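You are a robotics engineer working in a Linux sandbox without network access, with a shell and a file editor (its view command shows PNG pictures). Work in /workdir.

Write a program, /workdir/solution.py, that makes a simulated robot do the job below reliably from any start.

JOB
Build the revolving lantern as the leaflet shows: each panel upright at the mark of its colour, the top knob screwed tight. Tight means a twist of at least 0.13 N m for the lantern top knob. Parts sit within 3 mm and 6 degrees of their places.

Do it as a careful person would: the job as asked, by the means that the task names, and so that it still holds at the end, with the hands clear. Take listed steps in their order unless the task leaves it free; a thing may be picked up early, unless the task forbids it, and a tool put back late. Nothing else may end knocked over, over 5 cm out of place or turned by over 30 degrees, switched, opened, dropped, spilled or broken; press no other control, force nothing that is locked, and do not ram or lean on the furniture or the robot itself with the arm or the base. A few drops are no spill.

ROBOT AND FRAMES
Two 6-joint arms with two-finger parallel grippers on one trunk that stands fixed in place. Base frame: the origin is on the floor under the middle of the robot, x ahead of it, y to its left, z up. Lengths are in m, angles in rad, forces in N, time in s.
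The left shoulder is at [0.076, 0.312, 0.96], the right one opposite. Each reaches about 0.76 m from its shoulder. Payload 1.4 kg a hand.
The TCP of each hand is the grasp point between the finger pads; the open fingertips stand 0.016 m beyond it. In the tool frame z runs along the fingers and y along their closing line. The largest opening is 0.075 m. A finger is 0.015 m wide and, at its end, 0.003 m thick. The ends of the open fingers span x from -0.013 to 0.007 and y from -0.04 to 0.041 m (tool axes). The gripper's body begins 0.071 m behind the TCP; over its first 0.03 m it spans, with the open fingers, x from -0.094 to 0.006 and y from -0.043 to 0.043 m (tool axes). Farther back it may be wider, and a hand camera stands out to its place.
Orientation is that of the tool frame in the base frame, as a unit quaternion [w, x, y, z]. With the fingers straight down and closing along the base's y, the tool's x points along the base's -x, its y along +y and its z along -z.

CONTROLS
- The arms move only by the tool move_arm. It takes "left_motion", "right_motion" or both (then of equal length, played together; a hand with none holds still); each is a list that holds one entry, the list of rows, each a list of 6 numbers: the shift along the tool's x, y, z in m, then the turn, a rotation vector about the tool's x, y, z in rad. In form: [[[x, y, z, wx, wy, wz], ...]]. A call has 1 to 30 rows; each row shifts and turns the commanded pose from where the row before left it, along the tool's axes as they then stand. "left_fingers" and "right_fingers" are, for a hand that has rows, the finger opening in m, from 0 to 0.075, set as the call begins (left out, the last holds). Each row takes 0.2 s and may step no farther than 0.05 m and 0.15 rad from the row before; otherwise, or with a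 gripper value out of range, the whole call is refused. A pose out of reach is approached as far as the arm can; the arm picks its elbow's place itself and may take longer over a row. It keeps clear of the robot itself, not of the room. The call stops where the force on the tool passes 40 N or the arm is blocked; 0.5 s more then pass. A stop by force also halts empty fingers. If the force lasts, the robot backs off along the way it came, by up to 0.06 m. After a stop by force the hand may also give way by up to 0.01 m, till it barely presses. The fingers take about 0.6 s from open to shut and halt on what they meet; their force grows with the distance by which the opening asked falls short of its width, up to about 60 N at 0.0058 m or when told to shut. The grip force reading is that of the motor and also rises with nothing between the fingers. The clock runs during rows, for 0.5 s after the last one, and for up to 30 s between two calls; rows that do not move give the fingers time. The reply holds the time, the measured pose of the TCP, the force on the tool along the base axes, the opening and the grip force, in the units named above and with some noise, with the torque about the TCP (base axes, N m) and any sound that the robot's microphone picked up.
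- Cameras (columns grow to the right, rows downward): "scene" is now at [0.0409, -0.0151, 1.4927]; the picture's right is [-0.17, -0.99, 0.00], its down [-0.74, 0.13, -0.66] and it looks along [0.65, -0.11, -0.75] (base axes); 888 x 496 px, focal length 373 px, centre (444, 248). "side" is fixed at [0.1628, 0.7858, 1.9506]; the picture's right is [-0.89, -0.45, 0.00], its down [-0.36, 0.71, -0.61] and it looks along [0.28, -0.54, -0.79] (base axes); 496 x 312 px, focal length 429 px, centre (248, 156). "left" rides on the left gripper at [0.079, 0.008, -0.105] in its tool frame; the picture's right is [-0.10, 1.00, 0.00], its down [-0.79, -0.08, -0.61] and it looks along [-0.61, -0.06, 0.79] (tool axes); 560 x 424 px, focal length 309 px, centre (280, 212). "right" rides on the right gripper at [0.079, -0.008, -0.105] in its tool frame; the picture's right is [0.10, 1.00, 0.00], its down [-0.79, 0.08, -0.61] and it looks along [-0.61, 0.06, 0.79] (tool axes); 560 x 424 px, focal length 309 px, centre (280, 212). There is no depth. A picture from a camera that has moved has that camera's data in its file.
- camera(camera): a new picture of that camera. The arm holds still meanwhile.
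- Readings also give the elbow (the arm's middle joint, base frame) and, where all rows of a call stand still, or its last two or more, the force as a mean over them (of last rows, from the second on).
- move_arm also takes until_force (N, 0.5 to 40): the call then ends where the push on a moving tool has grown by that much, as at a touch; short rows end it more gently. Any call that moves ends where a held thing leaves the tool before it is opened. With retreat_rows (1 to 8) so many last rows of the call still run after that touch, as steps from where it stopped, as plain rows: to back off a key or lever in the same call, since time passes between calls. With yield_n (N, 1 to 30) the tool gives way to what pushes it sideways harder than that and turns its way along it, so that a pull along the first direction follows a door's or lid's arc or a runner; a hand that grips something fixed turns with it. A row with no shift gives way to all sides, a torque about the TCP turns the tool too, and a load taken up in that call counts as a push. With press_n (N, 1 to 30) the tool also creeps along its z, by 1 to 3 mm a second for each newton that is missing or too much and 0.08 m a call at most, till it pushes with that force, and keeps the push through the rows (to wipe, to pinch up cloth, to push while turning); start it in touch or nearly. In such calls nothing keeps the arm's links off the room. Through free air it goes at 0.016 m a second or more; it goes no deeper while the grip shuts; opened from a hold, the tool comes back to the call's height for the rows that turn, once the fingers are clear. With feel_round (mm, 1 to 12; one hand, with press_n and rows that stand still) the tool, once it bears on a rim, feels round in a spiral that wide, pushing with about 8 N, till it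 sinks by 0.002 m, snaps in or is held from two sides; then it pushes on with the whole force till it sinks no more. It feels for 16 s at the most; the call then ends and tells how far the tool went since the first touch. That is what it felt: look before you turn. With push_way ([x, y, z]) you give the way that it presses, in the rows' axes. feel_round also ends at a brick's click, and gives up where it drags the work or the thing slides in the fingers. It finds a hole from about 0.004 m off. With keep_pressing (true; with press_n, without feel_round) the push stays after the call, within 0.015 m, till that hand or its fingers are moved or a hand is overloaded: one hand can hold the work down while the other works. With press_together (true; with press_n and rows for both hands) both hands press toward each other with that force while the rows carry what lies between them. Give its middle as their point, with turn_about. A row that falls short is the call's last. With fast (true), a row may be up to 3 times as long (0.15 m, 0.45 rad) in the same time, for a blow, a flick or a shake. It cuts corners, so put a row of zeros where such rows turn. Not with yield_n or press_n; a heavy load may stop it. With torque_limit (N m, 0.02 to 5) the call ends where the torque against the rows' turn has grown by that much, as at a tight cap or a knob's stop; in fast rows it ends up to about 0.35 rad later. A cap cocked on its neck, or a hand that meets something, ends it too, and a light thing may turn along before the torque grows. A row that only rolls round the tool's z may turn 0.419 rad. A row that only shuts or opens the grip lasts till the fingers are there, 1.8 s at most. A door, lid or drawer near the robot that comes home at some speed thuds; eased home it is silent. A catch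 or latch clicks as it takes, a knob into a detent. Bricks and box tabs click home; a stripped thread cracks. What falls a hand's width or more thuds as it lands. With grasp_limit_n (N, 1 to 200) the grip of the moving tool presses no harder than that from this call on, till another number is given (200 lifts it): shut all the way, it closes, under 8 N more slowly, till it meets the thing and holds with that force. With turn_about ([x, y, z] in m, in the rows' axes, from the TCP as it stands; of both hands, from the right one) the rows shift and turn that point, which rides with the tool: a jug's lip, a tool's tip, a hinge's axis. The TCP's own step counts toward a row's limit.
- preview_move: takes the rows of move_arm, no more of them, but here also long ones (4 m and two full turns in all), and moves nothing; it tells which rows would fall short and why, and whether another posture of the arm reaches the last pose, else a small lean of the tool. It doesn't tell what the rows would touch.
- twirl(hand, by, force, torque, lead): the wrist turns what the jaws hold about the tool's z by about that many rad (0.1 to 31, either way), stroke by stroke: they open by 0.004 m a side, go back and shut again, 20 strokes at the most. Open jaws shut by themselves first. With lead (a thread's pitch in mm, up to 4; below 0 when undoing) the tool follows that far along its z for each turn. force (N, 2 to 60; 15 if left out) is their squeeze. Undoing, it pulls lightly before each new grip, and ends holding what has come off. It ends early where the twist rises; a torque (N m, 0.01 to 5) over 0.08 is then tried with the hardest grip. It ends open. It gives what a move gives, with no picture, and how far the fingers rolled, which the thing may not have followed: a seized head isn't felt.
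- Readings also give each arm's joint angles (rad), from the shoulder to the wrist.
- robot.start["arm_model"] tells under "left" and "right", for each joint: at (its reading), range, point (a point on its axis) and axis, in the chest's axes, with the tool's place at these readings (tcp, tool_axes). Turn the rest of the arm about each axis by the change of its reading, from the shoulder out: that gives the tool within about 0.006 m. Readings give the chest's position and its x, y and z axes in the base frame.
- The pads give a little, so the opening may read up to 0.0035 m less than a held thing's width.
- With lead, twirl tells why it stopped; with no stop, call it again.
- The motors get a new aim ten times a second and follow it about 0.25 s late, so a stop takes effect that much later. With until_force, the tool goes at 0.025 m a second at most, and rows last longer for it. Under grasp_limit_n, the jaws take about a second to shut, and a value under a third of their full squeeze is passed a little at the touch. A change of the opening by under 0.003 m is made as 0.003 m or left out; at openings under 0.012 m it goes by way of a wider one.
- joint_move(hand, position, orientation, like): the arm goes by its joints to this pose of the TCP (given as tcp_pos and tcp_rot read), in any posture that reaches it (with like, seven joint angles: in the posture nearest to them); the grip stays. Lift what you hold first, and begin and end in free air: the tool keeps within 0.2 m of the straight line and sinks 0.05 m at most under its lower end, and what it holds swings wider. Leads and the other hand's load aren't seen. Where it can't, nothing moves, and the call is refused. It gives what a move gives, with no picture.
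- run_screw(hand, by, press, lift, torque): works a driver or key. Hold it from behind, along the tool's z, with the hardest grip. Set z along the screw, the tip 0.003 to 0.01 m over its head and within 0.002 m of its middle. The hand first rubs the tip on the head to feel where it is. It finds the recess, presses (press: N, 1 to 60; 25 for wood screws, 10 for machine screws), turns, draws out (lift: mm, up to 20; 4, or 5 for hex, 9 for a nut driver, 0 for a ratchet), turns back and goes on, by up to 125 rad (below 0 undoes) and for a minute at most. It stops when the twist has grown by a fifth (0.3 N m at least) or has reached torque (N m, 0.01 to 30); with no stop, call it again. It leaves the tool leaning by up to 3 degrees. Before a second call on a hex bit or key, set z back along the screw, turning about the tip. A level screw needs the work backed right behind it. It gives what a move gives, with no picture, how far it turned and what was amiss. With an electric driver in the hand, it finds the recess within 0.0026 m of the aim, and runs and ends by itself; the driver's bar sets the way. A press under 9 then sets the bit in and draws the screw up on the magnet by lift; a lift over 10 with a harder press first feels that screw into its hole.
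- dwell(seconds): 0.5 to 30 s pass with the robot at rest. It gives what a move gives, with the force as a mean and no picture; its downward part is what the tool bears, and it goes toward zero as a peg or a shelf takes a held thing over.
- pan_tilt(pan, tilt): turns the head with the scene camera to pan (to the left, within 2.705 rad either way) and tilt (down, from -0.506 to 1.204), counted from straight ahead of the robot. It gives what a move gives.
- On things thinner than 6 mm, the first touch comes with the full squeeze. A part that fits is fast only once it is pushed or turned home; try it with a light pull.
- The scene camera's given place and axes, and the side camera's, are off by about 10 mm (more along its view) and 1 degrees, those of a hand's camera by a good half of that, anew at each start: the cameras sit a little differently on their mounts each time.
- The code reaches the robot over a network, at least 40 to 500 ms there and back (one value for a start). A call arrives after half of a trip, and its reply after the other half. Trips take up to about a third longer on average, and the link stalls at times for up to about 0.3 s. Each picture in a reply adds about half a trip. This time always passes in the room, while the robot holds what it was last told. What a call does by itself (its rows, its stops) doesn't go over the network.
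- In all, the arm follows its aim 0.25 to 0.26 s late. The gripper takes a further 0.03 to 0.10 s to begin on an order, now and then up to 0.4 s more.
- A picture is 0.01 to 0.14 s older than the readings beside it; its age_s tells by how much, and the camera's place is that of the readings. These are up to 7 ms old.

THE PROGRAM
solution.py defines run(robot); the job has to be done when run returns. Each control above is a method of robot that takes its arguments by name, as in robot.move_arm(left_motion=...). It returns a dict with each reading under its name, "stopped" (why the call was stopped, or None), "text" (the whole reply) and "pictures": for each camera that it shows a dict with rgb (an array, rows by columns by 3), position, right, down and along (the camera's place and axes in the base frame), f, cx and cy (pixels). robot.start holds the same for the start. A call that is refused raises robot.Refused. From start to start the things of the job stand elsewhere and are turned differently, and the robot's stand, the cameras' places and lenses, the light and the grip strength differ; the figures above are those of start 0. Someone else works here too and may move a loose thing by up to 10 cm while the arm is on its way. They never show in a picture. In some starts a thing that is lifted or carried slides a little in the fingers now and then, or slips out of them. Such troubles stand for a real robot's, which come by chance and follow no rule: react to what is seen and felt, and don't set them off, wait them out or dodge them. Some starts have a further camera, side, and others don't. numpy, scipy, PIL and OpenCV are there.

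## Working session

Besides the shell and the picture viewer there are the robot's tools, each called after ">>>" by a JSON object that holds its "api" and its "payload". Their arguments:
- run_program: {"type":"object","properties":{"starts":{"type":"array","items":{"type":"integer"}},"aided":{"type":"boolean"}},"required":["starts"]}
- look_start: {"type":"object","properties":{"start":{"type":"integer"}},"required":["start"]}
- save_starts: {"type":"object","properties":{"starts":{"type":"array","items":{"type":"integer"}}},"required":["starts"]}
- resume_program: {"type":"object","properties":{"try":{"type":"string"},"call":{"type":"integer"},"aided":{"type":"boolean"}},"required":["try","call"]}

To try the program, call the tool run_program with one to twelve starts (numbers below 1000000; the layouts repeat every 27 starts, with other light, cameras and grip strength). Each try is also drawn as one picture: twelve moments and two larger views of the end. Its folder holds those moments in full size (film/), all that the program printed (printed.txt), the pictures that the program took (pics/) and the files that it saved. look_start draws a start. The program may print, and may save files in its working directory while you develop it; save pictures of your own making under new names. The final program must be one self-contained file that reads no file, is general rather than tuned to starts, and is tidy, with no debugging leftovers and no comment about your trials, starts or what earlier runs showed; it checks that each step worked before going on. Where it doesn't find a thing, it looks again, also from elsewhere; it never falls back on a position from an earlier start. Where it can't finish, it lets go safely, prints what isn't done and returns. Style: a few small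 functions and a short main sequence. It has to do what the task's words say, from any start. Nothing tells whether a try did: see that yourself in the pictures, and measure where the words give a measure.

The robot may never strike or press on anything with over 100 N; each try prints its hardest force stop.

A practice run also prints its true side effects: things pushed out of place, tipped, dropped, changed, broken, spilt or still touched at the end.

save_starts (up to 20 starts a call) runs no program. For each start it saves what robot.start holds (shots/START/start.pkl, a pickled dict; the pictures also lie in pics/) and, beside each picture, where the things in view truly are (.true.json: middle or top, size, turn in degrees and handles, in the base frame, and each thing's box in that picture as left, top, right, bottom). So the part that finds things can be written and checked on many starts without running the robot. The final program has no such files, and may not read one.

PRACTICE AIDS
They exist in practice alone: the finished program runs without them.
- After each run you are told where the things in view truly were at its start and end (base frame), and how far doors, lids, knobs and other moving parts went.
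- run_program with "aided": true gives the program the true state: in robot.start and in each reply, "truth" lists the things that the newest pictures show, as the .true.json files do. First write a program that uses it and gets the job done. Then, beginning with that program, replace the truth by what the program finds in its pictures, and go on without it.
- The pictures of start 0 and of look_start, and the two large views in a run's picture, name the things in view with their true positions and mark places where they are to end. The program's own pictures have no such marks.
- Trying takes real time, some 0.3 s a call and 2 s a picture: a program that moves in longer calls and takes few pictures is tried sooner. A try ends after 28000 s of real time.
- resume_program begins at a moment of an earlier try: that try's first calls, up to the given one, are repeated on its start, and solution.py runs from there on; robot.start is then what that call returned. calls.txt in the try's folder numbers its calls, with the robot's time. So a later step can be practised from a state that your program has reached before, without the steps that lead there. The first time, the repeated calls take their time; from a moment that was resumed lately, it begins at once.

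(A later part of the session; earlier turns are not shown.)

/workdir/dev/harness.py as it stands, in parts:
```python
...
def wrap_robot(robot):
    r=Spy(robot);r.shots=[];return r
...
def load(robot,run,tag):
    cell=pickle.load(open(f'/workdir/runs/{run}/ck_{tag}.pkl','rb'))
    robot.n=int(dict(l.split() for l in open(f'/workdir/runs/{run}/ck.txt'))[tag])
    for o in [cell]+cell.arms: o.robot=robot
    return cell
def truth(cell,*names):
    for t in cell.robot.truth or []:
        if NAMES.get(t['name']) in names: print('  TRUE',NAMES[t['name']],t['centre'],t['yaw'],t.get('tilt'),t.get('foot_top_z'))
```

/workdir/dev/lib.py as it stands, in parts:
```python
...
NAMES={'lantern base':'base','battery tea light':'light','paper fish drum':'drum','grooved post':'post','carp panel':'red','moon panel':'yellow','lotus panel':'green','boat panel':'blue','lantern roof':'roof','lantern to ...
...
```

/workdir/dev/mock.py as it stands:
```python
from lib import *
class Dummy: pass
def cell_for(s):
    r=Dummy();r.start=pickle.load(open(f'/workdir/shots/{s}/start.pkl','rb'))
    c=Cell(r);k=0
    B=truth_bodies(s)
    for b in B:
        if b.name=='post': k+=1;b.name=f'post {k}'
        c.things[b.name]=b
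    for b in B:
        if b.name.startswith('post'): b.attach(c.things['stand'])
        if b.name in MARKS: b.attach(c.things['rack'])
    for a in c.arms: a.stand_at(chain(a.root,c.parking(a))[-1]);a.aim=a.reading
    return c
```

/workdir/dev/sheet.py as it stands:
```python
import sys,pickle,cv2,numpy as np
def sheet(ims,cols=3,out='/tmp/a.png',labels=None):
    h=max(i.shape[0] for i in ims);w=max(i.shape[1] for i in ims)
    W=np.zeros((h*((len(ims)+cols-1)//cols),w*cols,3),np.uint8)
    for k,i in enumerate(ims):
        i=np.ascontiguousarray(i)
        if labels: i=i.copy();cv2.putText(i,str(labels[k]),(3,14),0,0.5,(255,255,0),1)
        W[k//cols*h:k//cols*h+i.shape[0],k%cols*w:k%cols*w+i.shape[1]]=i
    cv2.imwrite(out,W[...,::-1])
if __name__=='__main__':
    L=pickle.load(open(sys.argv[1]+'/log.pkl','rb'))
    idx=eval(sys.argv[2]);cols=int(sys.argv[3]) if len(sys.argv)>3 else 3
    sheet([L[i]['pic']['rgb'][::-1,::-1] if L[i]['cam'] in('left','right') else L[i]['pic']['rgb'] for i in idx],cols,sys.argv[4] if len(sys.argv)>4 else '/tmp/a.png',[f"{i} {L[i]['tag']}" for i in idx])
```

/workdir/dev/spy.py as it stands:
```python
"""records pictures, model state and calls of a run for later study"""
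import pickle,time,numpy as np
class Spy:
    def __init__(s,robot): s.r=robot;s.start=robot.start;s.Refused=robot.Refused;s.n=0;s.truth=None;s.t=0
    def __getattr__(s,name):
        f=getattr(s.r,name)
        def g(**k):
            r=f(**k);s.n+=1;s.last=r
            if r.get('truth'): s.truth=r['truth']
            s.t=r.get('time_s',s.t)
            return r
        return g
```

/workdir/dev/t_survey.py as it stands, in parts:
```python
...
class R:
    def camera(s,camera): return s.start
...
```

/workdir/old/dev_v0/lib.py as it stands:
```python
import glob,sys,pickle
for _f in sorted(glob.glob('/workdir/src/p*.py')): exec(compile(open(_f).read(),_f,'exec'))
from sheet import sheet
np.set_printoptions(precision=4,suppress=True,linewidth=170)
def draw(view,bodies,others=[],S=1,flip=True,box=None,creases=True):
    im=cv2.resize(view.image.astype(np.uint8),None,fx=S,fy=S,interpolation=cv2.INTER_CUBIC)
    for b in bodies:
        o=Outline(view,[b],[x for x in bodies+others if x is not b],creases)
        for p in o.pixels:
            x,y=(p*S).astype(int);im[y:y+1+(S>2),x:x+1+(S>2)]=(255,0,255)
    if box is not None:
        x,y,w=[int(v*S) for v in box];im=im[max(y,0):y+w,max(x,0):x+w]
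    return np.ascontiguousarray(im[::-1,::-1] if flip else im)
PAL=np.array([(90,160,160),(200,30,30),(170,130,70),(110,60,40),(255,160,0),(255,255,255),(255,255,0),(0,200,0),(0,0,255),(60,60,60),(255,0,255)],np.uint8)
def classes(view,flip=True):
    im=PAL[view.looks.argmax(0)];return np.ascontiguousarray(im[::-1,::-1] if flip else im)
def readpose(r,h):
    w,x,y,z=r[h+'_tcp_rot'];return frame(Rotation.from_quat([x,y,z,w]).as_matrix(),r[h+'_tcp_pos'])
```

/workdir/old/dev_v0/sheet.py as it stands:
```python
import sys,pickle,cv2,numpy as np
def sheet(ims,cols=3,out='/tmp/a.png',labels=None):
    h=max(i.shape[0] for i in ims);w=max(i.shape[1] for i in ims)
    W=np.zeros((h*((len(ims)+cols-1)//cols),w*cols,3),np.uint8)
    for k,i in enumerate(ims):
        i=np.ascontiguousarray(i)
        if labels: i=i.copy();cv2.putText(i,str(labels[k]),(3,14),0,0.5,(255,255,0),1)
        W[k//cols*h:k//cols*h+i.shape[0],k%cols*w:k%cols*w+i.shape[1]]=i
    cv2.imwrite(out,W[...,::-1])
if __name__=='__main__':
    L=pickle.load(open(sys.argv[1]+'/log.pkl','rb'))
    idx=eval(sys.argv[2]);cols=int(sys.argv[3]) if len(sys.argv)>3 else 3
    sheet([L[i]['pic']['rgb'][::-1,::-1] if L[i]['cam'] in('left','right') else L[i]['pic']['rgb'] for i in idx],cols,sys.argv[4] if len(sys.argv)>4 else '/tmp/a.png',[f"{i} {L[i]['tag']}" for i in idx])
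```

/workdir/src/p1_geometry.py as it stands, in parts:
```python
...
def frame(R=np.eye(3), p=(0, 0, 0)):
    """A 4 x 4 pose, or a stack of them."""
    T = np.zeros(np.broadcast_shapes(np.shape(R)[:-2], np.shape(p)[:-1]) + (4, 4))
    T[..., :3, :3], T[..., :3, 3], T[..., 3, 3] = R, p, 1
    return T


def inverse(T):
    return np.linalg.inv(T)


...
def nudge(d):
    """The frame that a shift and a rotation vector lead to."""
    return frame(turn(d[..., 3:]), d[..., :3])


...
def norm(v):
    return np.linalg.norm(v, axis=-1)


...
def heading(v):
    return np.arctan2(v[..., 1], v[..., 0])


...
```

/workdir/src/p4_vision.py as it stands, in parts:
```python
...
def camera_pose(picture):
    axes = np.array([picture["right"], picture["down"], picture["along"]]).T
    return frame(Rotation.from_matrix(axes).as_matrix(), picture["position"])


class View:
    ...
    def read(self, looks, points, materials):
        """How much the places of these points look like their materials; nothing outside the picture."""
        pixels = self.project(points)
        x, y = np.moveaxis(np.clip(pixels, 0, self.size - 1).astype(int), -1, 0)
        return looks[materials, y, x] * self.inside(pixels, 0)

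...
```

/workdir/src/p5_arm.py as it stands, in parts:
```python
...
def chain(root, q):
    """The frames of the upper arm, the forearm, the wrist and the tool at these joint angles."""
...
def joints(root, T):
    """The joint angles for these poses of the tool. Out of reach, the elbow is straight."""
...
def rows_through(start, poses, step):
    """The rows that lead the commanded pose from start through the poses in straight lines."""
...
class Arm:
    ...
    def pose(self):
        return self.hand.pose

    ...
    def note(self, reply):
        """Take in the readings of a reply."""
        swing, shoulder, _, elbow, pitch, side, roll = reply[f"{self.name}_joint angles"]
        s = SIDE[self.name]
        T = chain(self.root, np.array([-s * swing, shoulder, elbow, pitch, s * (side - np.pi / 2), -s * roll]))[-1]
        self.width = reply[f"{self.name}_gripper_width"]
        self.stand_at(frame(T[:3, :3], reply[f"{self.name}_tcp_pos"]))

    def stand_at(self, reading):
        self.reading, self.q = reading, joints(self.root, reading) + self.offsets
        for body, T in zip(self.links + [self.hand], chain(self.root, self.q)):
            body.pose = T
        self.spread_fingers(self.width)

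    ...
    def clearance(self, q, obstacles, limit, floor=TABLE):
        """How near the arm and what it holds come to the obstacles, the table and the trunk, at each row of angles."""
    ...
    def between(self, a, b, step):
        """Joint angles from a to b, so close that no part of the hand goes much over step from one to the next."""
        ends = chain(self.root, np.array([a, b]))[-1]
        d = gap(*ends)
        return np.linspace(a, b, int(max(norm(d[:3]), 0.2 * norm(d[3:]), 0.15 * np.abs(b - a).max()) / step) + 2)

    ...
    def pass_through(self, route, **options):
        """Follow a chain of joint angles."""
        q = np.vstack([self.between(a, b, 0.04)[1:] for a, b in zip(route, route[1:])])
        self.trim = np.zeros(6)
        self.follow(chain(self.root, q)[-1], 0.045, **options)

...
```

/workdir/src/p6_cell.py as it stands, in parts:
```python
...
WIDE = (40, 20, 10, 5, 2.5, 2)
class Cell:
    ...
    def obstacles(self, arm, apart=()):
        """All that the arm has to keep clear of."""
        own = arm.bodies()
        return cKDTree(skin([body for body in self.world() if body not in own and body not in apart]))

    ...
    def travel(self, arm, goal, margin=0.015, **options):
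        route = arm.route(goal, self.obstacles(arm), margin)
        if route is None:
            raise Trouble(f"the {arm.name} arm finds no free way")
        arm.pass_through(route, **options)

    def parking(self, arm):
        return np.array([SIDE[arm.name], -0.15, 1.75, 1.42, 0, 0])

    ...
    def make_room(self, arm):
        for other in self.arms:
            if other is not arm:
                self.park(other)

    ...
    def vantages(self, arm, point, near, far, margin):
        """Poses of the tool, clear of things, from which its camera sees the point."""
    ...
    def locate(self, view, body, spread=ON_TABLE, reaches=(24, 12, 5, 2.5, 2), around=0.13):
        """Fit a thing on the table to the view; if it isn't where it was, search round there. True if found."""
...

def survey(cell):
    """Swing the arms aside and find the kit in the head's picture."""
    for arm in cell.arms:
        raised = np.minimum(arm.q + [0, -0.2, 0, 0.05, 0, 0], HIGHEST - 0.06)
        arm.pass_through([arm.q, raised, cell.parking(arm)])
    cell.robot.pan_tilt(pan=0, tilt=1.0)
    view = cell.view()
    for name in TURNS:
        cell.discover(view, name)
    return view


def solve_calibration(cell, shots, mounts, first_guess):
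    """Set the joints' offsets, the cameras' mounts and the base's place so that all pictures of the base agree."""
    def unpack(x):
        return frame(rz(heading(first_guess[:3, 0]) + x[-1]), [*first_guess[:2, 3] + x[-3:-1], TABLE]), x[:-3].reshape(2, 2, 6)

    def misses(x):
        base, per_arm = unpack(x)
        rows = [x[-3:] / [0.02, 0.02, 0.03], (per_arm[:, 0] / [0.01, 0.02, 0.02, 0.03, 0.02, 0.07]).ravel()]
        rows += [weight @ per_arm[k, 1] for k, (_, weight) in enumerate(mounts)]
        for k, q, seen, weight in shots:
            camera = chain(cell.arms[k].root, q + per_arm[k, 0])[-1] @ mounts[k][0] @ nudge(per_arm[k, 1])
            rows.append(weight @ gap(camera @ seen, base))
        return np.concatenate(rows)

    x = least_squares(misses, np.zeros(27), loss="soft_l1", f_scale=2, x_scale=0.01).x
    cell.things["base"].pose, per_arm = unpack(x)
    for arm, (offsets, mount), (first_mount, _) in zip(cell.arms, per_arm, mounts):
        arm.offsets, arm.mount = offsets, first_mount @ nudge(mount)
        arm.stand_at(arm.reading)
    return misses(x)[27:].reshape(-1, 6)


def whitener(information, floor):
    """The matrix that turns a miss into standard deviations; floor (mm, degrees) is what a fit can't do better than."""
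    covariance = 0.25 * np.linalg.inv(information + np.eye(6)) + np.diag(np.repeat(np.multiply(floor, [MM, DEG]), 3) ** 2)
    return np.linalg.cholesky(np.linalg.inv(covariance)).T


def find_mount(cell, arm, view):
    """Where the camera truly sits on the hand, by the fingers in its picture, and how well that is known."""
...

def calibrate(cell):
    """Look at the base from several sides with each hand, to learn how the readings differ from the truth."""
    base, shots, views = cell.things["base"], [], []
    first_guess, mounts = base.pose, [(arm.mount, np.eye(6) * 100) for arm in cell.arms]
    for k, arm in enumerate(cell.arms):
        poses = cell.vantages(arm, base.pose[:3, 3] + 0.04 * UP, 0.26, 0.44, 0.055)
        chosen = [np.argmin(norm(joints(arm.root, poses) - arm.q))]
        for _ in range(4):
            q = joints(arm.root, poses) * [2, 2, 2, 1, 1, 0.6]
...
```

>>> {"api": "run_program", "payload": {"starts": [0], "aided": true}}

```text
start 0: the program crashed; ended at 93 s after 30 calls; force stops 0; side effects: ln lamp on the floor; picture: runs/010_start0/film.png
truly, at the start (base frame, m): lantern base middle [0.485, 0.062, 0.83], turned -62.0 degrees; battery tea light middle [0.353, -0.097, 0.755], turned 109.0 degrees; paper fish drum middle [0.589, -0.144, 0.774], turned -162.0 degrees; grooved post middle [0.438, 0.391, 0.824], turned -72.0 degrees; grooved post middle [0.453, 0.345, 0.824], turned -72.0 degrees; grooved post middle [0.468, 0.3, 0.824], turned -72.0 degrees; grooved post middle [0.482, 0.254, 0.824], turned -72.0 degrees; carp panel middle [0.553, -0.344, 0.805], turned -97.0 degrees; moon panel middle [0.404, -0.325, 0.805], turned -97.0 degrees; lotus panel middle [0.5, -0.337, 0.805], turned -97.0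 degrees; boat panel middle [0.454, -0.331, 0.805], turned -97.0 degrees; lantern roof middle [0.71, 0.321, 0.752], turned -47.0 degrees; lantern top knob middle [0.448, -0.138, 0.753], turned -6.0 degrees; slotted block middle [0.477, -0.334, 0.753], turned -97.0 degrees; post block middle [0.46, 0.323, 0.752], turned -72.0 degrees
truly, at the end (base frame, m): lantern base middle [0.413, 0.005, 0.83], turned -76.0 degrees; battery tea light middle [0.466, -0.175, 0.015], turned 57.0 degrees; paper fish drum middle [0.589, -0.144, 0.774], turned -162.0 degrees; grooved post middle [0.438, 0.391, 0.824], turned -72.0 degrees; grooved post middle [0.453, 0.345, 0.824], turned -72.0 degrees; grooved post middle [0.468, 0.3, 0.824], turned -72.0 degrees; grooved post middle [0.482, 0.254, 0.824], turned -72.0 degrees; carp panel middle [0.553, -0.344, 0.805], turned -97.0 degrees; moon panel middle [0.404, -0.325, 0.805], turned -97.0 degrees; lotus panel middle [0.5, -0.337, 0.805], turned -97.0 degrees; boat panel middle [0.454, -0.331, 0.805], turned -97.0 degrees; lantern roof middle [0.71, 0.321, 0.752], turned -47.0 degrees; lantern top knob middle [0.448, -0.138, 0.753], turned -6.0 degrees; post block middle [0.46, 0.323, 0.752], turned -72.0 degrees; slotted block middle [0.477, -0.334, 0.753], turned -97.0 degrees; lantern leaflet middle [0.863, -0.063, 0.873], turned -91.0 degrees
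no base 0.3499514066944267
no base 0.09690329649365209
calibration [ 9.2 24.5  5.4  1.7  0.9 26.8] 68.6 [array([-8.1, -4.7,  5.4, -1. ,  0.4, -4. ]), array([-0.9,  0.7, -0.5, -0.5, -0.1,  6.6])] [0.4249 0.0043 0.74  ] -77.237615415403
== cal: call 28, 85 s
Traceback (most recent call last):
  File "solution.py", line 36, in run
    move_base(c,[0.40,0.04]);save(c,'base')
    ~~~~~~~~~^^^^^^^^^^^^^^^
  File "solution.py", line 9, in move_base
    while not pick(c,plan): plan=next(plans(c,base,goals,0.01,0.01))
              ~~~~^^^^^^^^
  File "/workdir/src/p7_handling.py", line 80, in pick
    raise Trouble(f"the {part.name} is not to be seen where it was")
lib.Trouble: the base is not to be seen where it was
```

View /workdir/runs/010_start0/film.png

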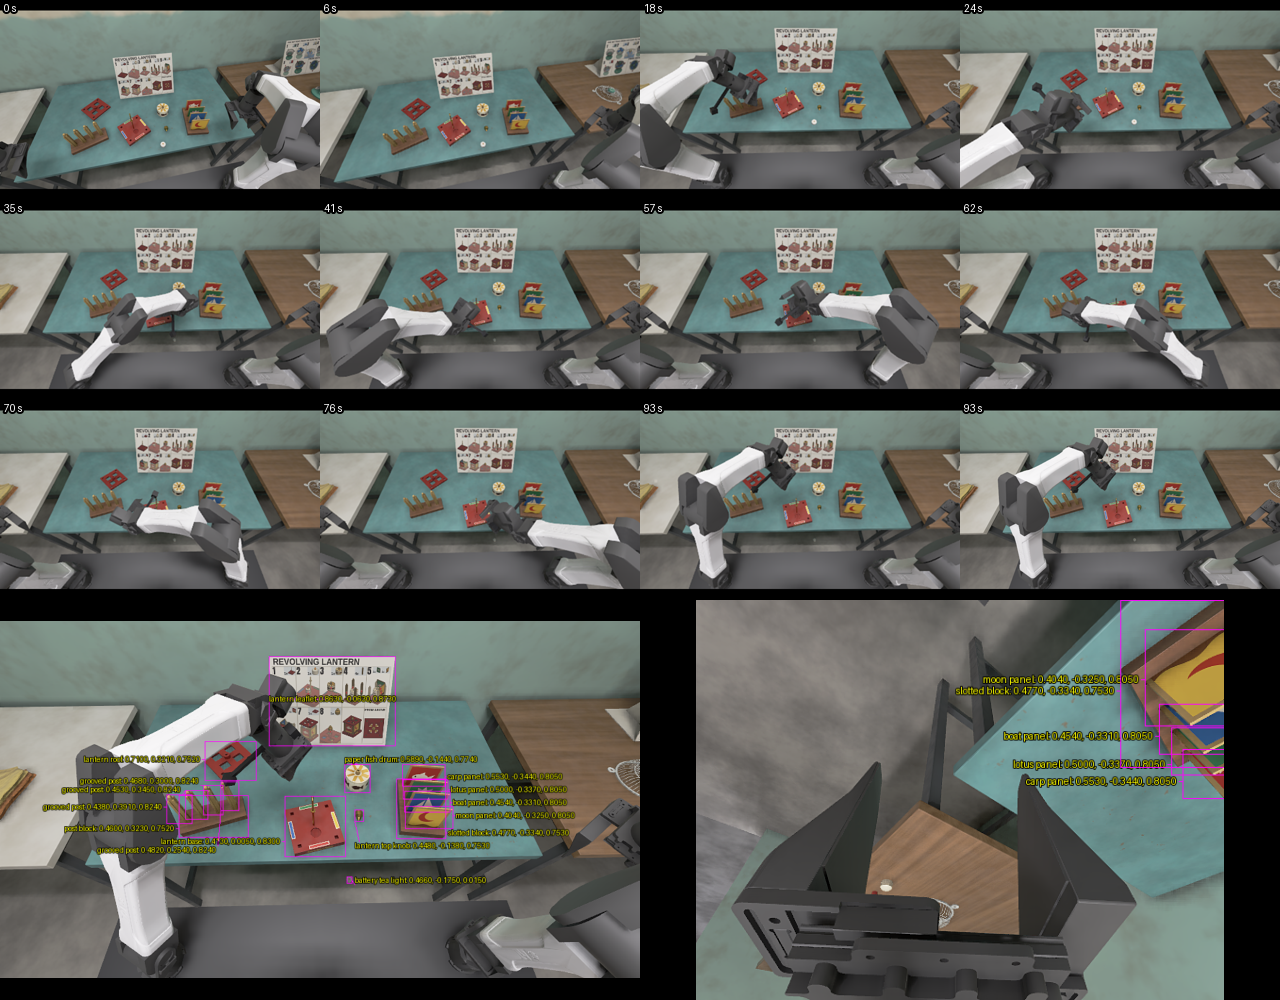

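```bash
cd /workdir/runs/010_start0; ls . film pics | head -70; cut -c1-220 calls.txt
```

```text
.:
calls.txt
ck.txt
ck_cal.pkl
film
film.png
pics
printed.txt
solution.py

film:
00_0s.png
01_6s.png
02_18s.png
03_24s.png
04_35s.png
05_41s.png
06_57s.png
07_62s.png
08_70s.png
09_76s.png
10_93s.png
11_93s.png

pics:
000_left.json
000_left.png
000_right.json
000_right.png
000_scene.json
000_scene.png
000_side.json
000_side.png
005_scene.json
005_scene.png
008_left.json
008_left.png
011_left.json
011_left.png
013_left.json
013_left.png
017_left.json
017_left.png
020_left.json
020_left.png
024_right.json
024_right.png
027_right.json
027_right.png
030_right.json
030_right.png
034_right.json
034_right.png
037_right.json
037_right.png
042_left.json
042_left.png
1 3.2 s move_arm
2 6.3 s move_arm
3 7.6 s pan_tilt
4 7.8 s camera
5 17.7 s move_arm
6 17.9 s camera
7 23.6 s move_arm
8 23.8 s camera
9 26.4 s move_arm
10 26.6 s camera
11 34.6 s move_arm
12 35.5 s move_arm
13 35.7 s camera
14 40.6 s move_arm
15 40.8 s camera
16 45.7 s move_arm
17 48.9 s move_arm
18 49.1 s camera
19 56.7 s move_arm
20 56.9 s camera
21 61.9 s move_arm
22 62.1 s camera
23 70.1 s move_arm
24 71.8 s move_arm
25 71.9 s camera
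26 76.5 s move_arm
27 76.7 s camera
28 84.8 s move_arm
29 92.9 s move_arm
30 93.1 s camera
```

```bash
cd /workdir/runs/010_start0; python3 - <<'E'
import cv2,numpy as np
a=[cv2.imread(f'film/{n}.png') for n in ['03_24s','04_35s']]
b=[cv2.imread(f'pics/{n}.png')[::-1,::-1] for n in ['011_left','013_left','017_left']]
print(a[0].shape)
top=np.hstack(a);bot=np.hstack(b);W=max(top.shape[1],bot.shape[1])
pad=lambda x:np.pad(x,((0,0),(0,W-x.shape[1]),(0,0)))
cv2.imwrite('/tmp/a.jpg',np.vstack([pad(top),pad(bot)]))
E
cat pics/013_left.json; cat pics/017_left.json
```

```text
(400, 640, 3)
{"position": [0.3703, 0.0298, 1.0463], "right": [0.232, -0.9667, -0.1085], "down": [-0.9705, -0.2223, -0.0938], "along": [0.0666, 0.127, -0.9896], "f": 309.2, "cx": 280.0, "cy": 212.0, "age_s": 0.042}{"position": [0.2527, -0.0559, 0.8697], "right": [-0.2527, 0.851, 0.4605], "down": [0.288, -0.3882, 0.8755], "along": [0.9237, 0.3538, -0.147], "f": 309.2, "cx": 280.0, "cy": 212.0, "age_s": 0.05}
```

View /tmp/a.jpg

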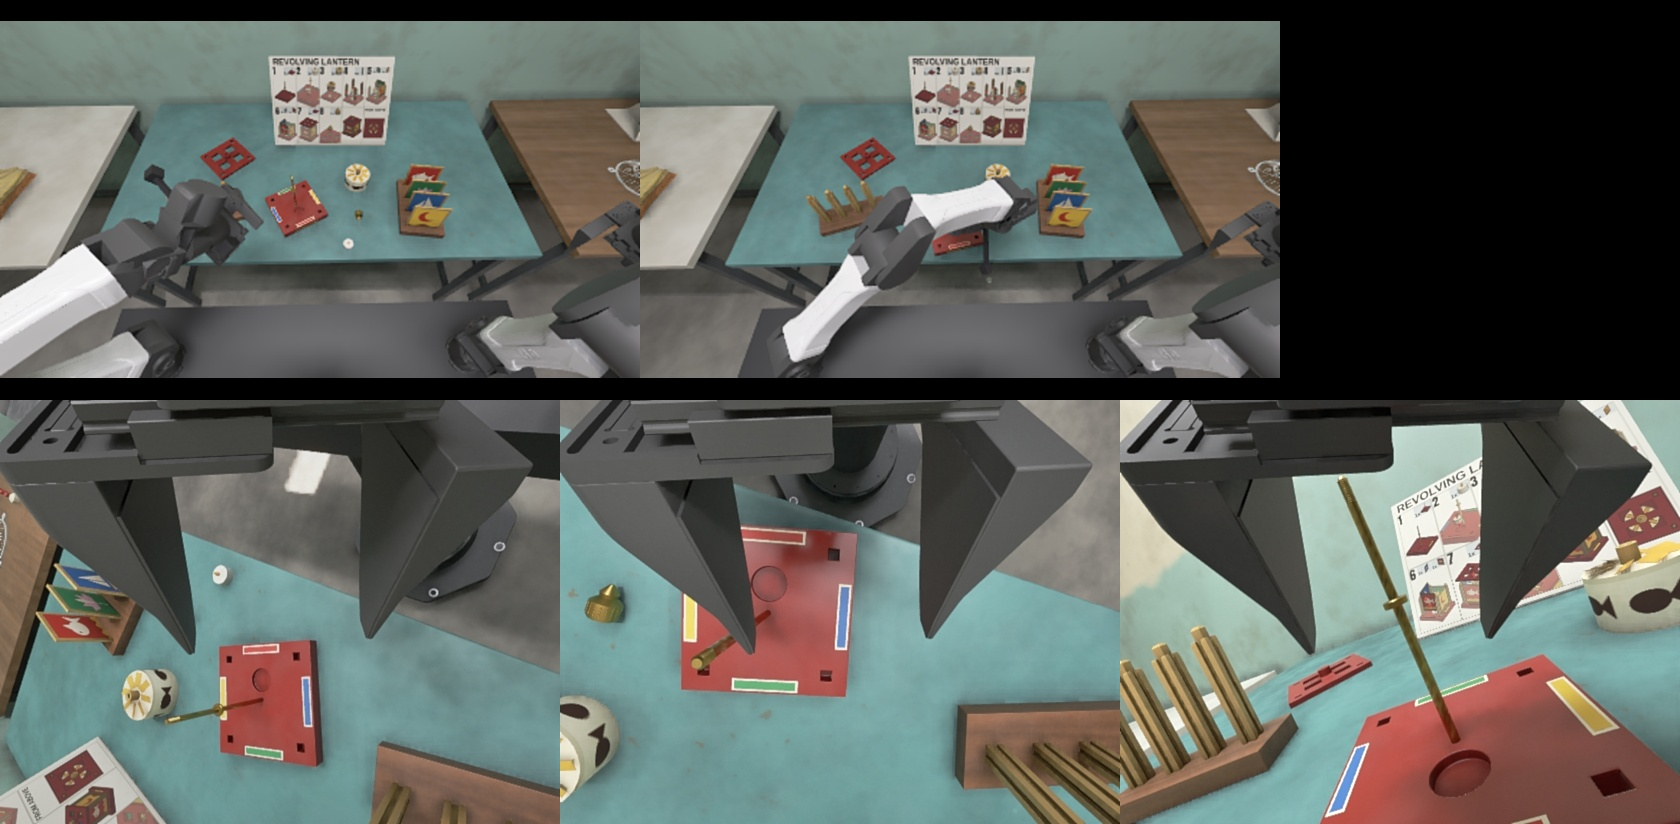

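```bash
cd /workdir; cat > /tmp/t2.py <<'E'
import sys;sys.path.insert(0,'/workdir/dev')
from mock import *
import lib
k=pickle.load(open('/workdir/runs/010_start0/ck_cal.pkl','rb'))
for s in k.shots: print(s[0],s[1],(chain(k.arms[s[0]].root,s[1])[-1]@k.mounts[s[0]][0]@s[2])[:3,3])
c=cell_for(0);a=c.arms[0]
def q_of(f):
    j=json.load(open(f'/workdir/runs/010_start0/pics/{f}.json'));return joints(a.root,camera_pose(j)@inverse(a.mount))
qs=[q_of(f) for f in ['008_left','011_left','013_left','017_left','020_left']]
for q in qs: print(q,chain(a.root,q)[-1][:3,3])
tree=c.obstacles(a)
for q0,q1 in zip(qs,qs[1:]):
    q=a.between(q0,q1,0.01);print(len(q),(a.clearance(q,tree,0.1)*1000).astype(int))
E
python3 /tmp/t2.py
```

```text
0 [-0.1048  0.0952  1.7923  0.9947 -0.4369  0.5553] [0.4832 0.0488 0.7433]
0 [-0.6517 -0.5423  2.3845  0.6046  0.2224  1.978 ] [0.4805 0.0543 0.7357]
0 [-1.0274  0.3839  1.9466  0.629   0.7421  1.8958] [0.4056 0.0045 0.7354]
1 [0.0318 0.5441 1.4909 1.1119 0.9228 0.2423] [0.4223 0.0101 0.7382]
1 [ 0.7907  0.2433  2.0634  0.0643 -0.064   1.5688] [ 0.4301 -0.0025  0.7434]
1 [ 1.1158  0.8799  1.1599  0.9322 -0.8603  1.3172] [ 0.4207 -0.003   0.7516]
1 [ 1.132   0.5255  1.6872  0.6031 -0.6985 -1.9798] [0.4215 0.     0.7461]
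1 [ 0.821  -0.1262  2.6074 -0.2193 -0.1754 -1.8017] [0.4211 0.0025 0.7384]
[-0.1048  0.097   1.7911  0.9946 -0.4356  0.5552] [0.3741 0.2176 0.967 ]
[-0.6525 -0.539   2.382   0.6049  0.2249  1.9778] [0.341  0.1815 1.015 ]
[-1.0276  0.3862  1.9409  0.6351  0.7418  1.8947] [0.3803 0.0464 0.9169]
[-0.9985  0.9709  1.0408  1.3336  0.8424 -1.2849] [ 0.3731 -0.0088  0.8495]
[-0.8896  0.2044  2.3288  0.0325  0.6646 -1.596 ] [0.3585 0.0397 0.8578]
42 [ 89  90  91  91  92  92  93  94  95  96  98  99 100 100 100 100 100 100 100 100 100 100 100 100 100 100 100 100 100 100 100 100  99  97  95  93  92  91  89  88  88  87]
19 [ 87  91  95  93  90  93  96  99 100  97  91  89  84  80  78  78  80  73  63]
60 [63 63 63 64 64 64 65 65 65 65 66 66 66 66 65 65 65 64 65 65 65 66 67 68 69 70 71 73 74 75 76 77 79 80 81 82 83 84 84 81 79 77 75 73 72 71 70 70 70 70 70 71 71 72 72 73
 74 76 77 77]
23 [77 77 76 76 76 76 76 76 77 78 77 76 75 74 73 73 73 73 73 72 68 64 60]
```

```bash
cd /workdir; ls runs; cp solution.py /tmp/exp1.py; cat > solution.py <<'E'
import sys;sys.path.insert(0,'/workdir/dev')
from harness import *
def run(robot):
    robot=wrap_robot(robot)
    a=Arm(robot,'left')
    Q=a.between(a.q,np.array([-1.0276,0.3862,1.9409,0.6351,0.7418,1.8947]),0.02)
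    for q0,q1 in zip(Q,Q[1:]):
        a.pass_through([q0,q1])
        r=robot.camera(camera='scene')
        print(round(robot.t,1),a.pose[:3,3].round(3),[(t['centre'],t['yaw']) for t in r['truth'] if NAMES.get(t['name']) in('base','light')])
E
```

```text
003_start0
004_start0
005_start1
005_start8
006_start0
006_start2
006_start3
007_start1
007_start12
007_start13
007_start15
007_start2
007_start20
007_start21
007_start23
007_start24
007_start4
007_start5
007_start7
008_start0
008_start18
009_start0
009_start1
010_start0
```

>>> {"api": "resume_program", "payload": {"try": "010_start0", "call": 8, "aided": true}}

```text
start 0: the program ran to its end; ended at 35 s after 18 calls; force stops 0; side effects: ln lamp on the floor; picture: runs/011_start0/film.png
truly, at the start (base frame, m): lantern base middle [0.485, 0.062, 0.83], turned -62.0 degrees; battery tea light middle [0.353, -0.097, 0.755], turned 109.0 degrees; paper fish drum middle [0.589, -0.144, 0.774], turned -162.0 degrees; grooved post middle [0.438, 0.391, 0.824], turned -72.0 degrees; grooved post middle [0.453, 0.345, 0.824], turned -72.0 degrees; grooved post middle [0.468, 0.3, 0.824], turned -72.0 degrees; grooved post middle [0.482, 0.254, 0.824], turned -72.0 degrees; carp panel middle [0.553, -0.344, 0.805], turned -97.0 degrees; moon panel middle [0.404, -0.325, 0.805], turned -97.0 degrees; lotus panel middle [0.5, -0.337, 0.805], turned -97.0 degrees; boat panel middle [0.454, -0.331, 0.805], turned -97.0 degrees; lantern roof middle [0.71, 0.321, 0.752], turned -47.0 degrees; lantern top knob middle [0.448, -0.138, 0.753], turned -6.0 degrees; slotted block middle [0.477, -0.334, 0.753], turned -97.0 degrees; post block middle [0.46, 0.323, 0.752], turned -72.0 degrees
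truly, at the end (base frame, m): lantern base middle [0.413, 0.005, 0.83], turned -77.0 degrees; battery tea light middle [0.997, 0.099, 0.015], turned 164.0 degrees; paper fish drum middle [0.589, -0.144, 0.774], turned -162.0 degrees; grooved post middle [0.438, 0.391, 0.824], turned -72.0 degrees; grooved post middle [0.453, 0.345, 0.824], turned -72.0 degrees; grooved post middle [0.468, 0.3, 0.824], turned -72.0 degrees; grooved post middle [0.482, 0.254, 0.824], turned -72.0 degrees; carp panel middle [0.553, -0.344, 0.805], turned -97.0 degrees; moon panel middle [0.404, -0.325, 0.805], turned -97.0 degrees; lotus panel middle [0.5, -0.337, 0.805], turned -97.0 degrees; boat panel middle [0.454, -0.331, 0.805], turned -97.0 degrees; lantern roof middle [0.71, 0.321, 0.752], turned -47.0 degrees; lantern top knob middle [0.448, -0.138, 0.753], turned -6.0 degrees; post block middle [0.46, 0.323, 0.752], turned -72.0 degrees; slotted block middle [0.477, -0.334, 0.753], turned -97.0 degrees
24.9 [0.349 0.171 1.006] [([0.485, 0.062, 0.83], -62.0), ([0.353, -0.097, 0.755], 109.0)]
26.1 [0.356 0.158 0.999] [([0.485, 0.062, 0.83], -62.0), ([0.353, -0.097, 0.755], 109.0)]
27.3 [0.364 0.144 0.993] [([0.485, 0.062, 0.83], -62.0), ([0.353, -0.097, 0.755], 109.0)]
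28.5 [0.371 0.131 0.982] [([0.485, 0.062, 0.83], -62.0), ([0.353, -0.097, 0.755], 109.0)]
29.7 [0.375 0.114 0.972] [([0.459, 0.041, 0.831], -67.0), ([0.353, -0.097, 0.755], 109.0)]
30.9 [0.379 0.098 0.96 ] [([0.413, 0.005, 0.83], -77.0), ([0.239, -0.235, 0.053], 116.0)]
32.1 [0.381 0.082 0.949] [([0.413, 0.005, 0.83], -77.0), ([0.786, -0.047, 0.015], -152.0)]
33.3 [0.381 0.065 0.933] [([0.413, 0.005, 0.83], -77.0), ([1.011, 0.096, 0.015], 164.0)]
34.5 [0.381 0.047 0.918] [([0.413, 0.005, 0.83], -77.0), ([0.997, 0.099, 0.015], 164.0)]
```

```bash
cd /workdir; python3 - <<'E'
p='src/p6_cell.py';s=open(p).read()
a=s.index('def solve_calibration');b=s.index('def whitener');c=s.index('def calibrate(cell)')
solve='''def solve_calibration(cell, shots, mounts):
    """The base's pose, and per arm the joints' offsets and the camera's shift, that make all pictures agree."""
    hands, angles, seen, weights = map(np.array, zip(*shots))
    roots, guess = np.array([arm.root for arm in cell.arms]), cell.things["base"].pose

    def unpack(x):
        base = frame(rz(heading(guess[:3, 0]) + x[-1]), [*guess[:2, 3] + x[-3:-1], TABLE])
        return base, *x[:-3].reshape(2, 2, 6)

    def misses(x):
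        base, offsets, shifts = unpack(x)
        placed = np.array([mount for mount, _ in mounts]) @ nudge(shifts)
        cameras = chain(roots[hands], angles + offsets[hands])[-1] @ placed[hands]
        return np.concatenate([np.ravel(offsets / [0.01, 0.02, 0.02, 0.03, 0.02, 0.07]),
                               *(weight @ shift for (_, weight), shift in zip(mounts, shifts)),
                               np.einsum("nij,nj->ni", weights, gap(cameras @ seen, base)).ravel()])

    result = least_squares(misses, np.zeros(27), loss="soft_l1", f_scale=2, x_scale=0.01)
    return np.abs(result.fun).max(), *unpack(result.x)


'''
cal='''def varied(arm, poses, count):
    """So many of the poses, as unlike each other as can be, in an order that keeps the way short."""
    q = joints(arm.root, poses) * [2, 2, 2, 1, 1, 0.6]
    chosen, tour = [np.argmin(norm(joints(arm.root, poses) - arm.q))], []
    while len(chosen) < count:
        chosen.append(np.argmax(norm(q[:, None] - q[chosen]).min(1)))
    while chosen:
        tour.append(chosen.pop(np.argmin(norm(q[chosen] - q[tour[-1]])) if tour else 0))
    return poses[tour]


def calibrate(cell):
    """Look at the base from several sides with each hand, to learn how the readings differ from the truth.

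    Returns the views, or nothing if they contradict each other, as when the base was moved meanwhile.
    """
    base, shots, views = cell.things["base"], [], []
    mounts = [(arm.mount, np.eye(6) * 100) for arm in cell.arms]
    for k, arm in enumerate(cell.arms):
        cell.make_room(arm)
        for n, pose in enumerate(varied(arm, cell.vantages(arm, base.pose[:3, 3] + 0.04 * UP, 0.26, 0.44, 0.055), 5)):
            cell.travel(arm, pose, 0.045, fingers=0.075, rest=1)
            view, before = cell.view(arm), base.middle
            if n == 0:
                mounts[k] = find_mount(cell, arm, view)
                arm.mount, view.pose = mounts[k][0], arm.pose @ mounts[k][0]
            if not cell.locate(view, base, (25, 25, 25, 4, 4, 5), WIDE) or norm(base.middle - before) > 0.045:
                print("base lost", cell.share, base.middle - before)
                return None
            to_middle = np.kron(np.eye(2), base.pose[:3, :3])
            to_middle[:3, 3:] = np.cross(base.pose[:3, :3].T, base.middle - base.pose[:3, 3]).T
            weight = whitener(to_middle.T @ cell.information @ to_middle, (1, 0.15))
            shots.append((k, arm.q - arm.offsets, inverse(view.pose) @ base.pose, weight))
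            views.append(view)
            worst, pose, offsets, shifts = solve_calibration(cell, shots, mounts)
            if worst > 7:
                print("contradiction", worst)
                return None
            base.pose = pose
            for one, offset, shift, (mount, _) in zip(cell.arms, offsets, shifts, mounts):
                one.offsets, one.mount = offset, mount @ nudge(shift)
                one.stand_at(one.reading)
    print("calibration", worst.round(1), [(arm.offsets / DEG).round(1) for arm in cell.arms], base.pose[:3, 3], heading(base.pose[:3, 0]) / DEG)
    for view, (k, q, _, _) in zip(views, shots):
        view.pose = chain(cell.arms[k].root, q + cell.arms[k].offsets)[-1] @ cell.arms[k].mount
    return views
'''
s=s[:a]+solve+s[b:c]+cal
s=s.replace('''def survey(cell):
    """Swing the arms aside and find the kit in the head's picture."""
    for arm in cell.arms:
        raised = np.minimum(arm.q + [0, -0.2, 0, 0.05, 0, 0], HIGHEST - 0.06)
        arm.pass_through([arm.q, raised, cell.parking(arm)])
    cell.robot.pan_tilt(pan=0, tilt=1.0)
    view = cell.view()
''','''def clear_view(cell):
    """Swing the arms up and aside, and turn the head to the table."""
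    for arm in cell.arms:
        raised = np.minimum(arm.q + [0, -0.2, 0, 0.05, 0, 0], HIGHEST - 0.06)
        arm.pass_through([arm.q, raised, cell.parking(arm)])
    cell.robot.pan_tilt(pan=0, tilt=1.0)


def survey(cell):
    """Find the kit in the head's picture."""
    cell.make_room(None)
    view, cell.things = cell.view(), {}
''')
open(p,'w').write(s)
s=open('/tmp/exp1.py').read()
s=s.replace("survey(c);views=calibrate(c)","clear_view(c);views=None\n    while not views: survey(c);views=calibrate(c)")
open('solution.py','w').write(s)
E
```

```text
(no output)
```

>>> {"api": "run_program", "payload": {"starts": [27], "aided": true}}

```text
start 27: the program crashed; ended at 183 s after 83 calls; force stops 0; side effects: ln drum is still touched; picture: runs/012_start27/film.png
truly, at the start (base frame, m): lantern base middle [0.485, 0.062, 0.83], turned -62.0 degrees; battery tea light middle [0.353, -0.097, 0.755], turned 109.0 degrees; paper fish drum middle [0.589, -0.144, 0.774], turned -162.0 degrees; grooved post middle [0.438, 0.391, 0.824], turned -72.0 degrees; grooved post middle [0.453, 0.345, 0.824], turned -72.0 degrees; grooved post middle [0.468, 0.3, 0.824], turned -72.0 degrees; grooved post middle [0.482, 0.254, 0.824], turned -72.0 degrees; carp panel middle [0.553, -0.344, 0.805], turned -97.0 degrees; moon panel middle [0.404, -0.325, 0.805], turned -97.0 degrees; lotus panel middle [0.5, -0.337, 0.805], turned -97.0 degrees; boat panel middle [0.454, -0.331, 0.805], turned -97.0 degrees; lantern roof middle [0.71, 0.321, 0.752], turned -47.0 degrees; lantern top knob middle [0.448, -0.138, 0.753], turned -6.0 degrees; post block middle [0.46, 0.323, 0.752], turned -72.0 degrees; slotted block middle [0.477, -0.334, 0.753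], turned -97.0 degrees
truly, at the end (base frame, m): lantern base middle [0.401, 0.043, 0.83], turned -60.0 degrees; battery tea light middle [0.378, 0.03, 0.773], turned -35.0 degrees; paper fish drum middle [0.4, 0.044, 0.96], turned -85.0 degrees; grooved post middle [0.438, 0.391, 0.824], turned -72.0 degrees; grooved post middle [0.453, 0.345, 0.824], turned -72.0 degrees; grooved post middle [0.468, 0.3, 0.824], turned -72.0 degrees; grooved post middle [0.482, 0.254, 0.824], turned -72.0 degrees; carp panel middle [0.553, -0.344, 0.805], turned -97.0 degrees; moon panel middle [0.404, -0.325, 0.805], turned -97.0 degrees; lotus panel middle [0.5, -0.337, 0.805], turned -97.0 degrees; boat panel middle [0.454, -0.331, 0.805], turned -97.0 degrees; lantern roof middle [0.71, 0.321, 0.752], turned -47.0 degrees; lantern top knob middle [0.448, -0.138, 0.753], turned -6.0 degrees; post block middle [0.46, 0.323, 0.752], turned -72.0 degrees
calibration 4.6 [array([ 0.9, -0.4,  0.7, -0.7,  0.8, -4.7]), array([ 0.1,  0.3, -0.1, -0.6, -0.2,  6.5])] [0.4901 0.0673 0.74  ] -61.58364680350172
== cal: call 28, 72 s
 pick base left tilt 25 change [-2.  -0.3  1.1 -0.2 -0.7  0.3] 0.93
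 width 0.0052
base True [0.4094 0.047  0.7414] -59.30629086268678
  TRUE base [0.401, 0.043, 0.83] -60.0 0 [0.74, 0.92]
== base: call 40, 99 s
 planned 22.7
 pick light left tilt 0 change [ 1.3 -2.6  0.2  0.1 -0.1 -0.1] 0.93
 width 0.0286
  sight 0.9 0.59 37 in hand [-0.8 -0.1  2.4  0.   0.3  0.1]
  miss [-2.   0.7  3.4 -0.   0.4 -0. ]
  sight 0.92 0.56 36 in hand [-0.4 -0.1  0.6  0.2  0.2  0.2]
  miss [-1.6 -1.  -1.4 -0.   0.1  0.2]
  sight 0.91 0.57 36 in hand [-0.1 -0.   0.2 -0.1  0.1  0.2]
  miss [-1.6  0.2  0.4  0.  -0.1  0.2]
  sight 0.92 0.6 39 in hand [ 0.1  0.  -0.2  0.  -0.   0.2]
  miss [-0.3 -0.5 -0.3 -0.1 -0.1  0.3]
  sight 0.92 0.59 38 in hand [-0.  -0.   0.   0.   0.   0.2]
  miss [-0.4 -0.4 -0.3 -0.1 -0.1  0.3]
 seated? [-0.   2.4  6.5  0.4  0.2 -0.1] [-0.9, 0.8, 3.5]
  TRUE base [0.401, 0.043, 0.83] -60.0 0 [0.74, 0.92]
  TRUE light [0.378, 0.03, 0.773] -35.0 0 [0.758, 0.789]
== light: call 71, 156 s
 planned 0.6
 pick drum right tilt 50 change [-0.5 -3.8  1.1 -1.6  0.6 -2.2] 0.85
 width 0.0149
Traceback (most recent call last):
  File "solution.py", line 39, in run
    put_in(c,c.things['drum'],frame(rz(degrees(0,360,15)),[0,0,0.058]),0.02,0.122,push=-0.01);save(c,'drum')
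    ~~~~~~^^^^^^^^^^^^^^^^^^^^^^^^^^^^^^^^^^^^^^^^^^^^^^^^^^^^^^^^^^^^^^^^^^^^^^^^^^^^^^^^^^^
  File "solution.py", line 24, in put_in
    align(c,arm,seat,entry+0.005)
    ~~~~~^^^^^^^^^^^^^^^^^^^^^^^^
  File "/workdir/src/p7_handling.py", line 127, in align
    sight(cell, arm)
    ~~~~~^^^^^^^^^^^
  File "/workdir/src/p7_handling.py", line 115, in sight
    raise Trouble("the lantern is not to be seen where it was")
lib.Trouble: the lantern is not to be seen where it was
```

```bash
cd /workdir/runs/012_start27; ls v*.jpg; cat > /workdir/dev/tile.py <<'E'
import sys,cv2,numpy as np
def tile(files,cols=3,w=600,out='/tmp/a.jpg'):
    ims=[cv2.imread(f) if isinstance(f,str) else f for f in files]
    ims=[cv2.resize(i,(w,int(i.shape[0]*w/i.shape[1])),interpolation=cv2.INTER_AREA) for i in ims]
    h=max(i.shape[0] for i in ims);ims=[np.pad(i,((0,h-i.shape[0]),(0,0),(0,0))) for i in ims]
    while len(ims)%cols: ims.append(ims[0]*0)
    cv2.imwrite(out,np.vstack([np.hstack(ims[i:i+cols]) for i in range(0,len(ims),cols)]),[1,90])
if __name__=='__main__':
    run=sys.argv[1];import glob
    d=glob.glob(f'/workdir/runs/{int(run):03d}_start'+(sys.argv[2] if sys.argv[2]!='-' else '*'))[0]
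    fs=[f'{d}/v{int(n):03d}.jpg' for n in sys.argv[3].split(',')]
    cols=min(len(fs),3) if len(fs)!=4 else 2
    tile(fs,cols,{1:1120,2:800,3:600}[cols])
E
python3 /workdir/dev/tile.py 12 - 0,2,7,8,9,10
```

```text
v000.jpg
v001.jpg
v002.jpg
v003.jpg
v004.jpg
v005.jpg
v006.jpg
v007.jpg
v008.jpg
v009.jpg
v010.jpg
```

View /tmp/a.jpg

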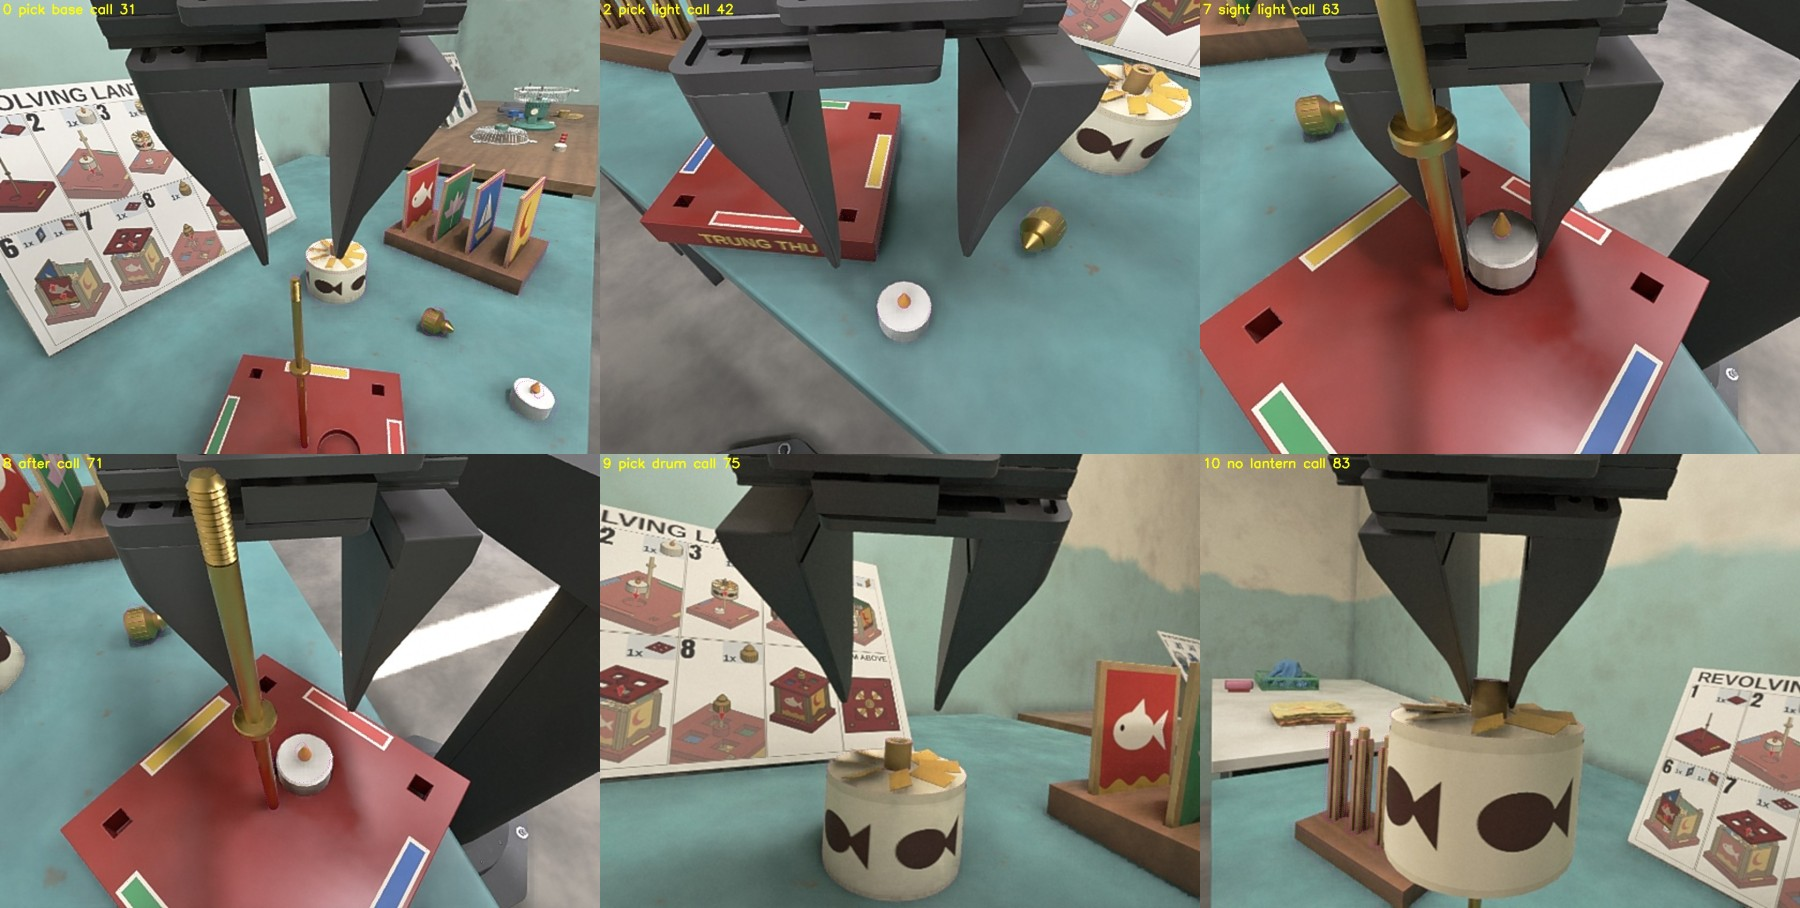

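```bash
cd /workdir; cp solution.py /tmp/exp1.py; cat > solution.py <<'E'
import sys;sys.path.insert(0,'/workdir/dev')
from harness import *
def run(robot):
    robot=wrap_robot(robot)
    c=load(robot,'012_start27','cal');out=[]
    rng=np.random.default_rng(0)
    for a,tilt,p in [(c.arms[1],15,[0.36,-0.06,0.90]),(c.arms[0],35,[0.36,0.08,0.97])]:
        T=frame(rz(heading(p-a.root))@ry(np.pi-tilt*DEG),p);c.make_room(a);c.travel(a,T)
        q0=joints(a.root,a.aim);log=[]
        for i in range(45):
            q=q0+rng.uniform(-1,1,6)*[0.006,0.012,0.01,0.01,0.01,0.01]*(1 if i%3 else 1.6)
            aim=chain(a.root,q)[-1]
            r=robot.move_arm(**{a.name+'_motion':[rows_through(a.aim,[aim],0.03)]});a.aim=aim;a.note(r)
            log.append((q,a.q-a.offsets,r[a.name+'_contact_force']))
            if i%9==8:
                r=robot.dwell(seconds=1.5);a.note(r);log.append((q,a.q-a.offsets,r[a.name+'_contact_force']))
        out.append(log)
    pickle.dump(out,open('play.pkl','wb'))
E
```

```text
(no output)
```

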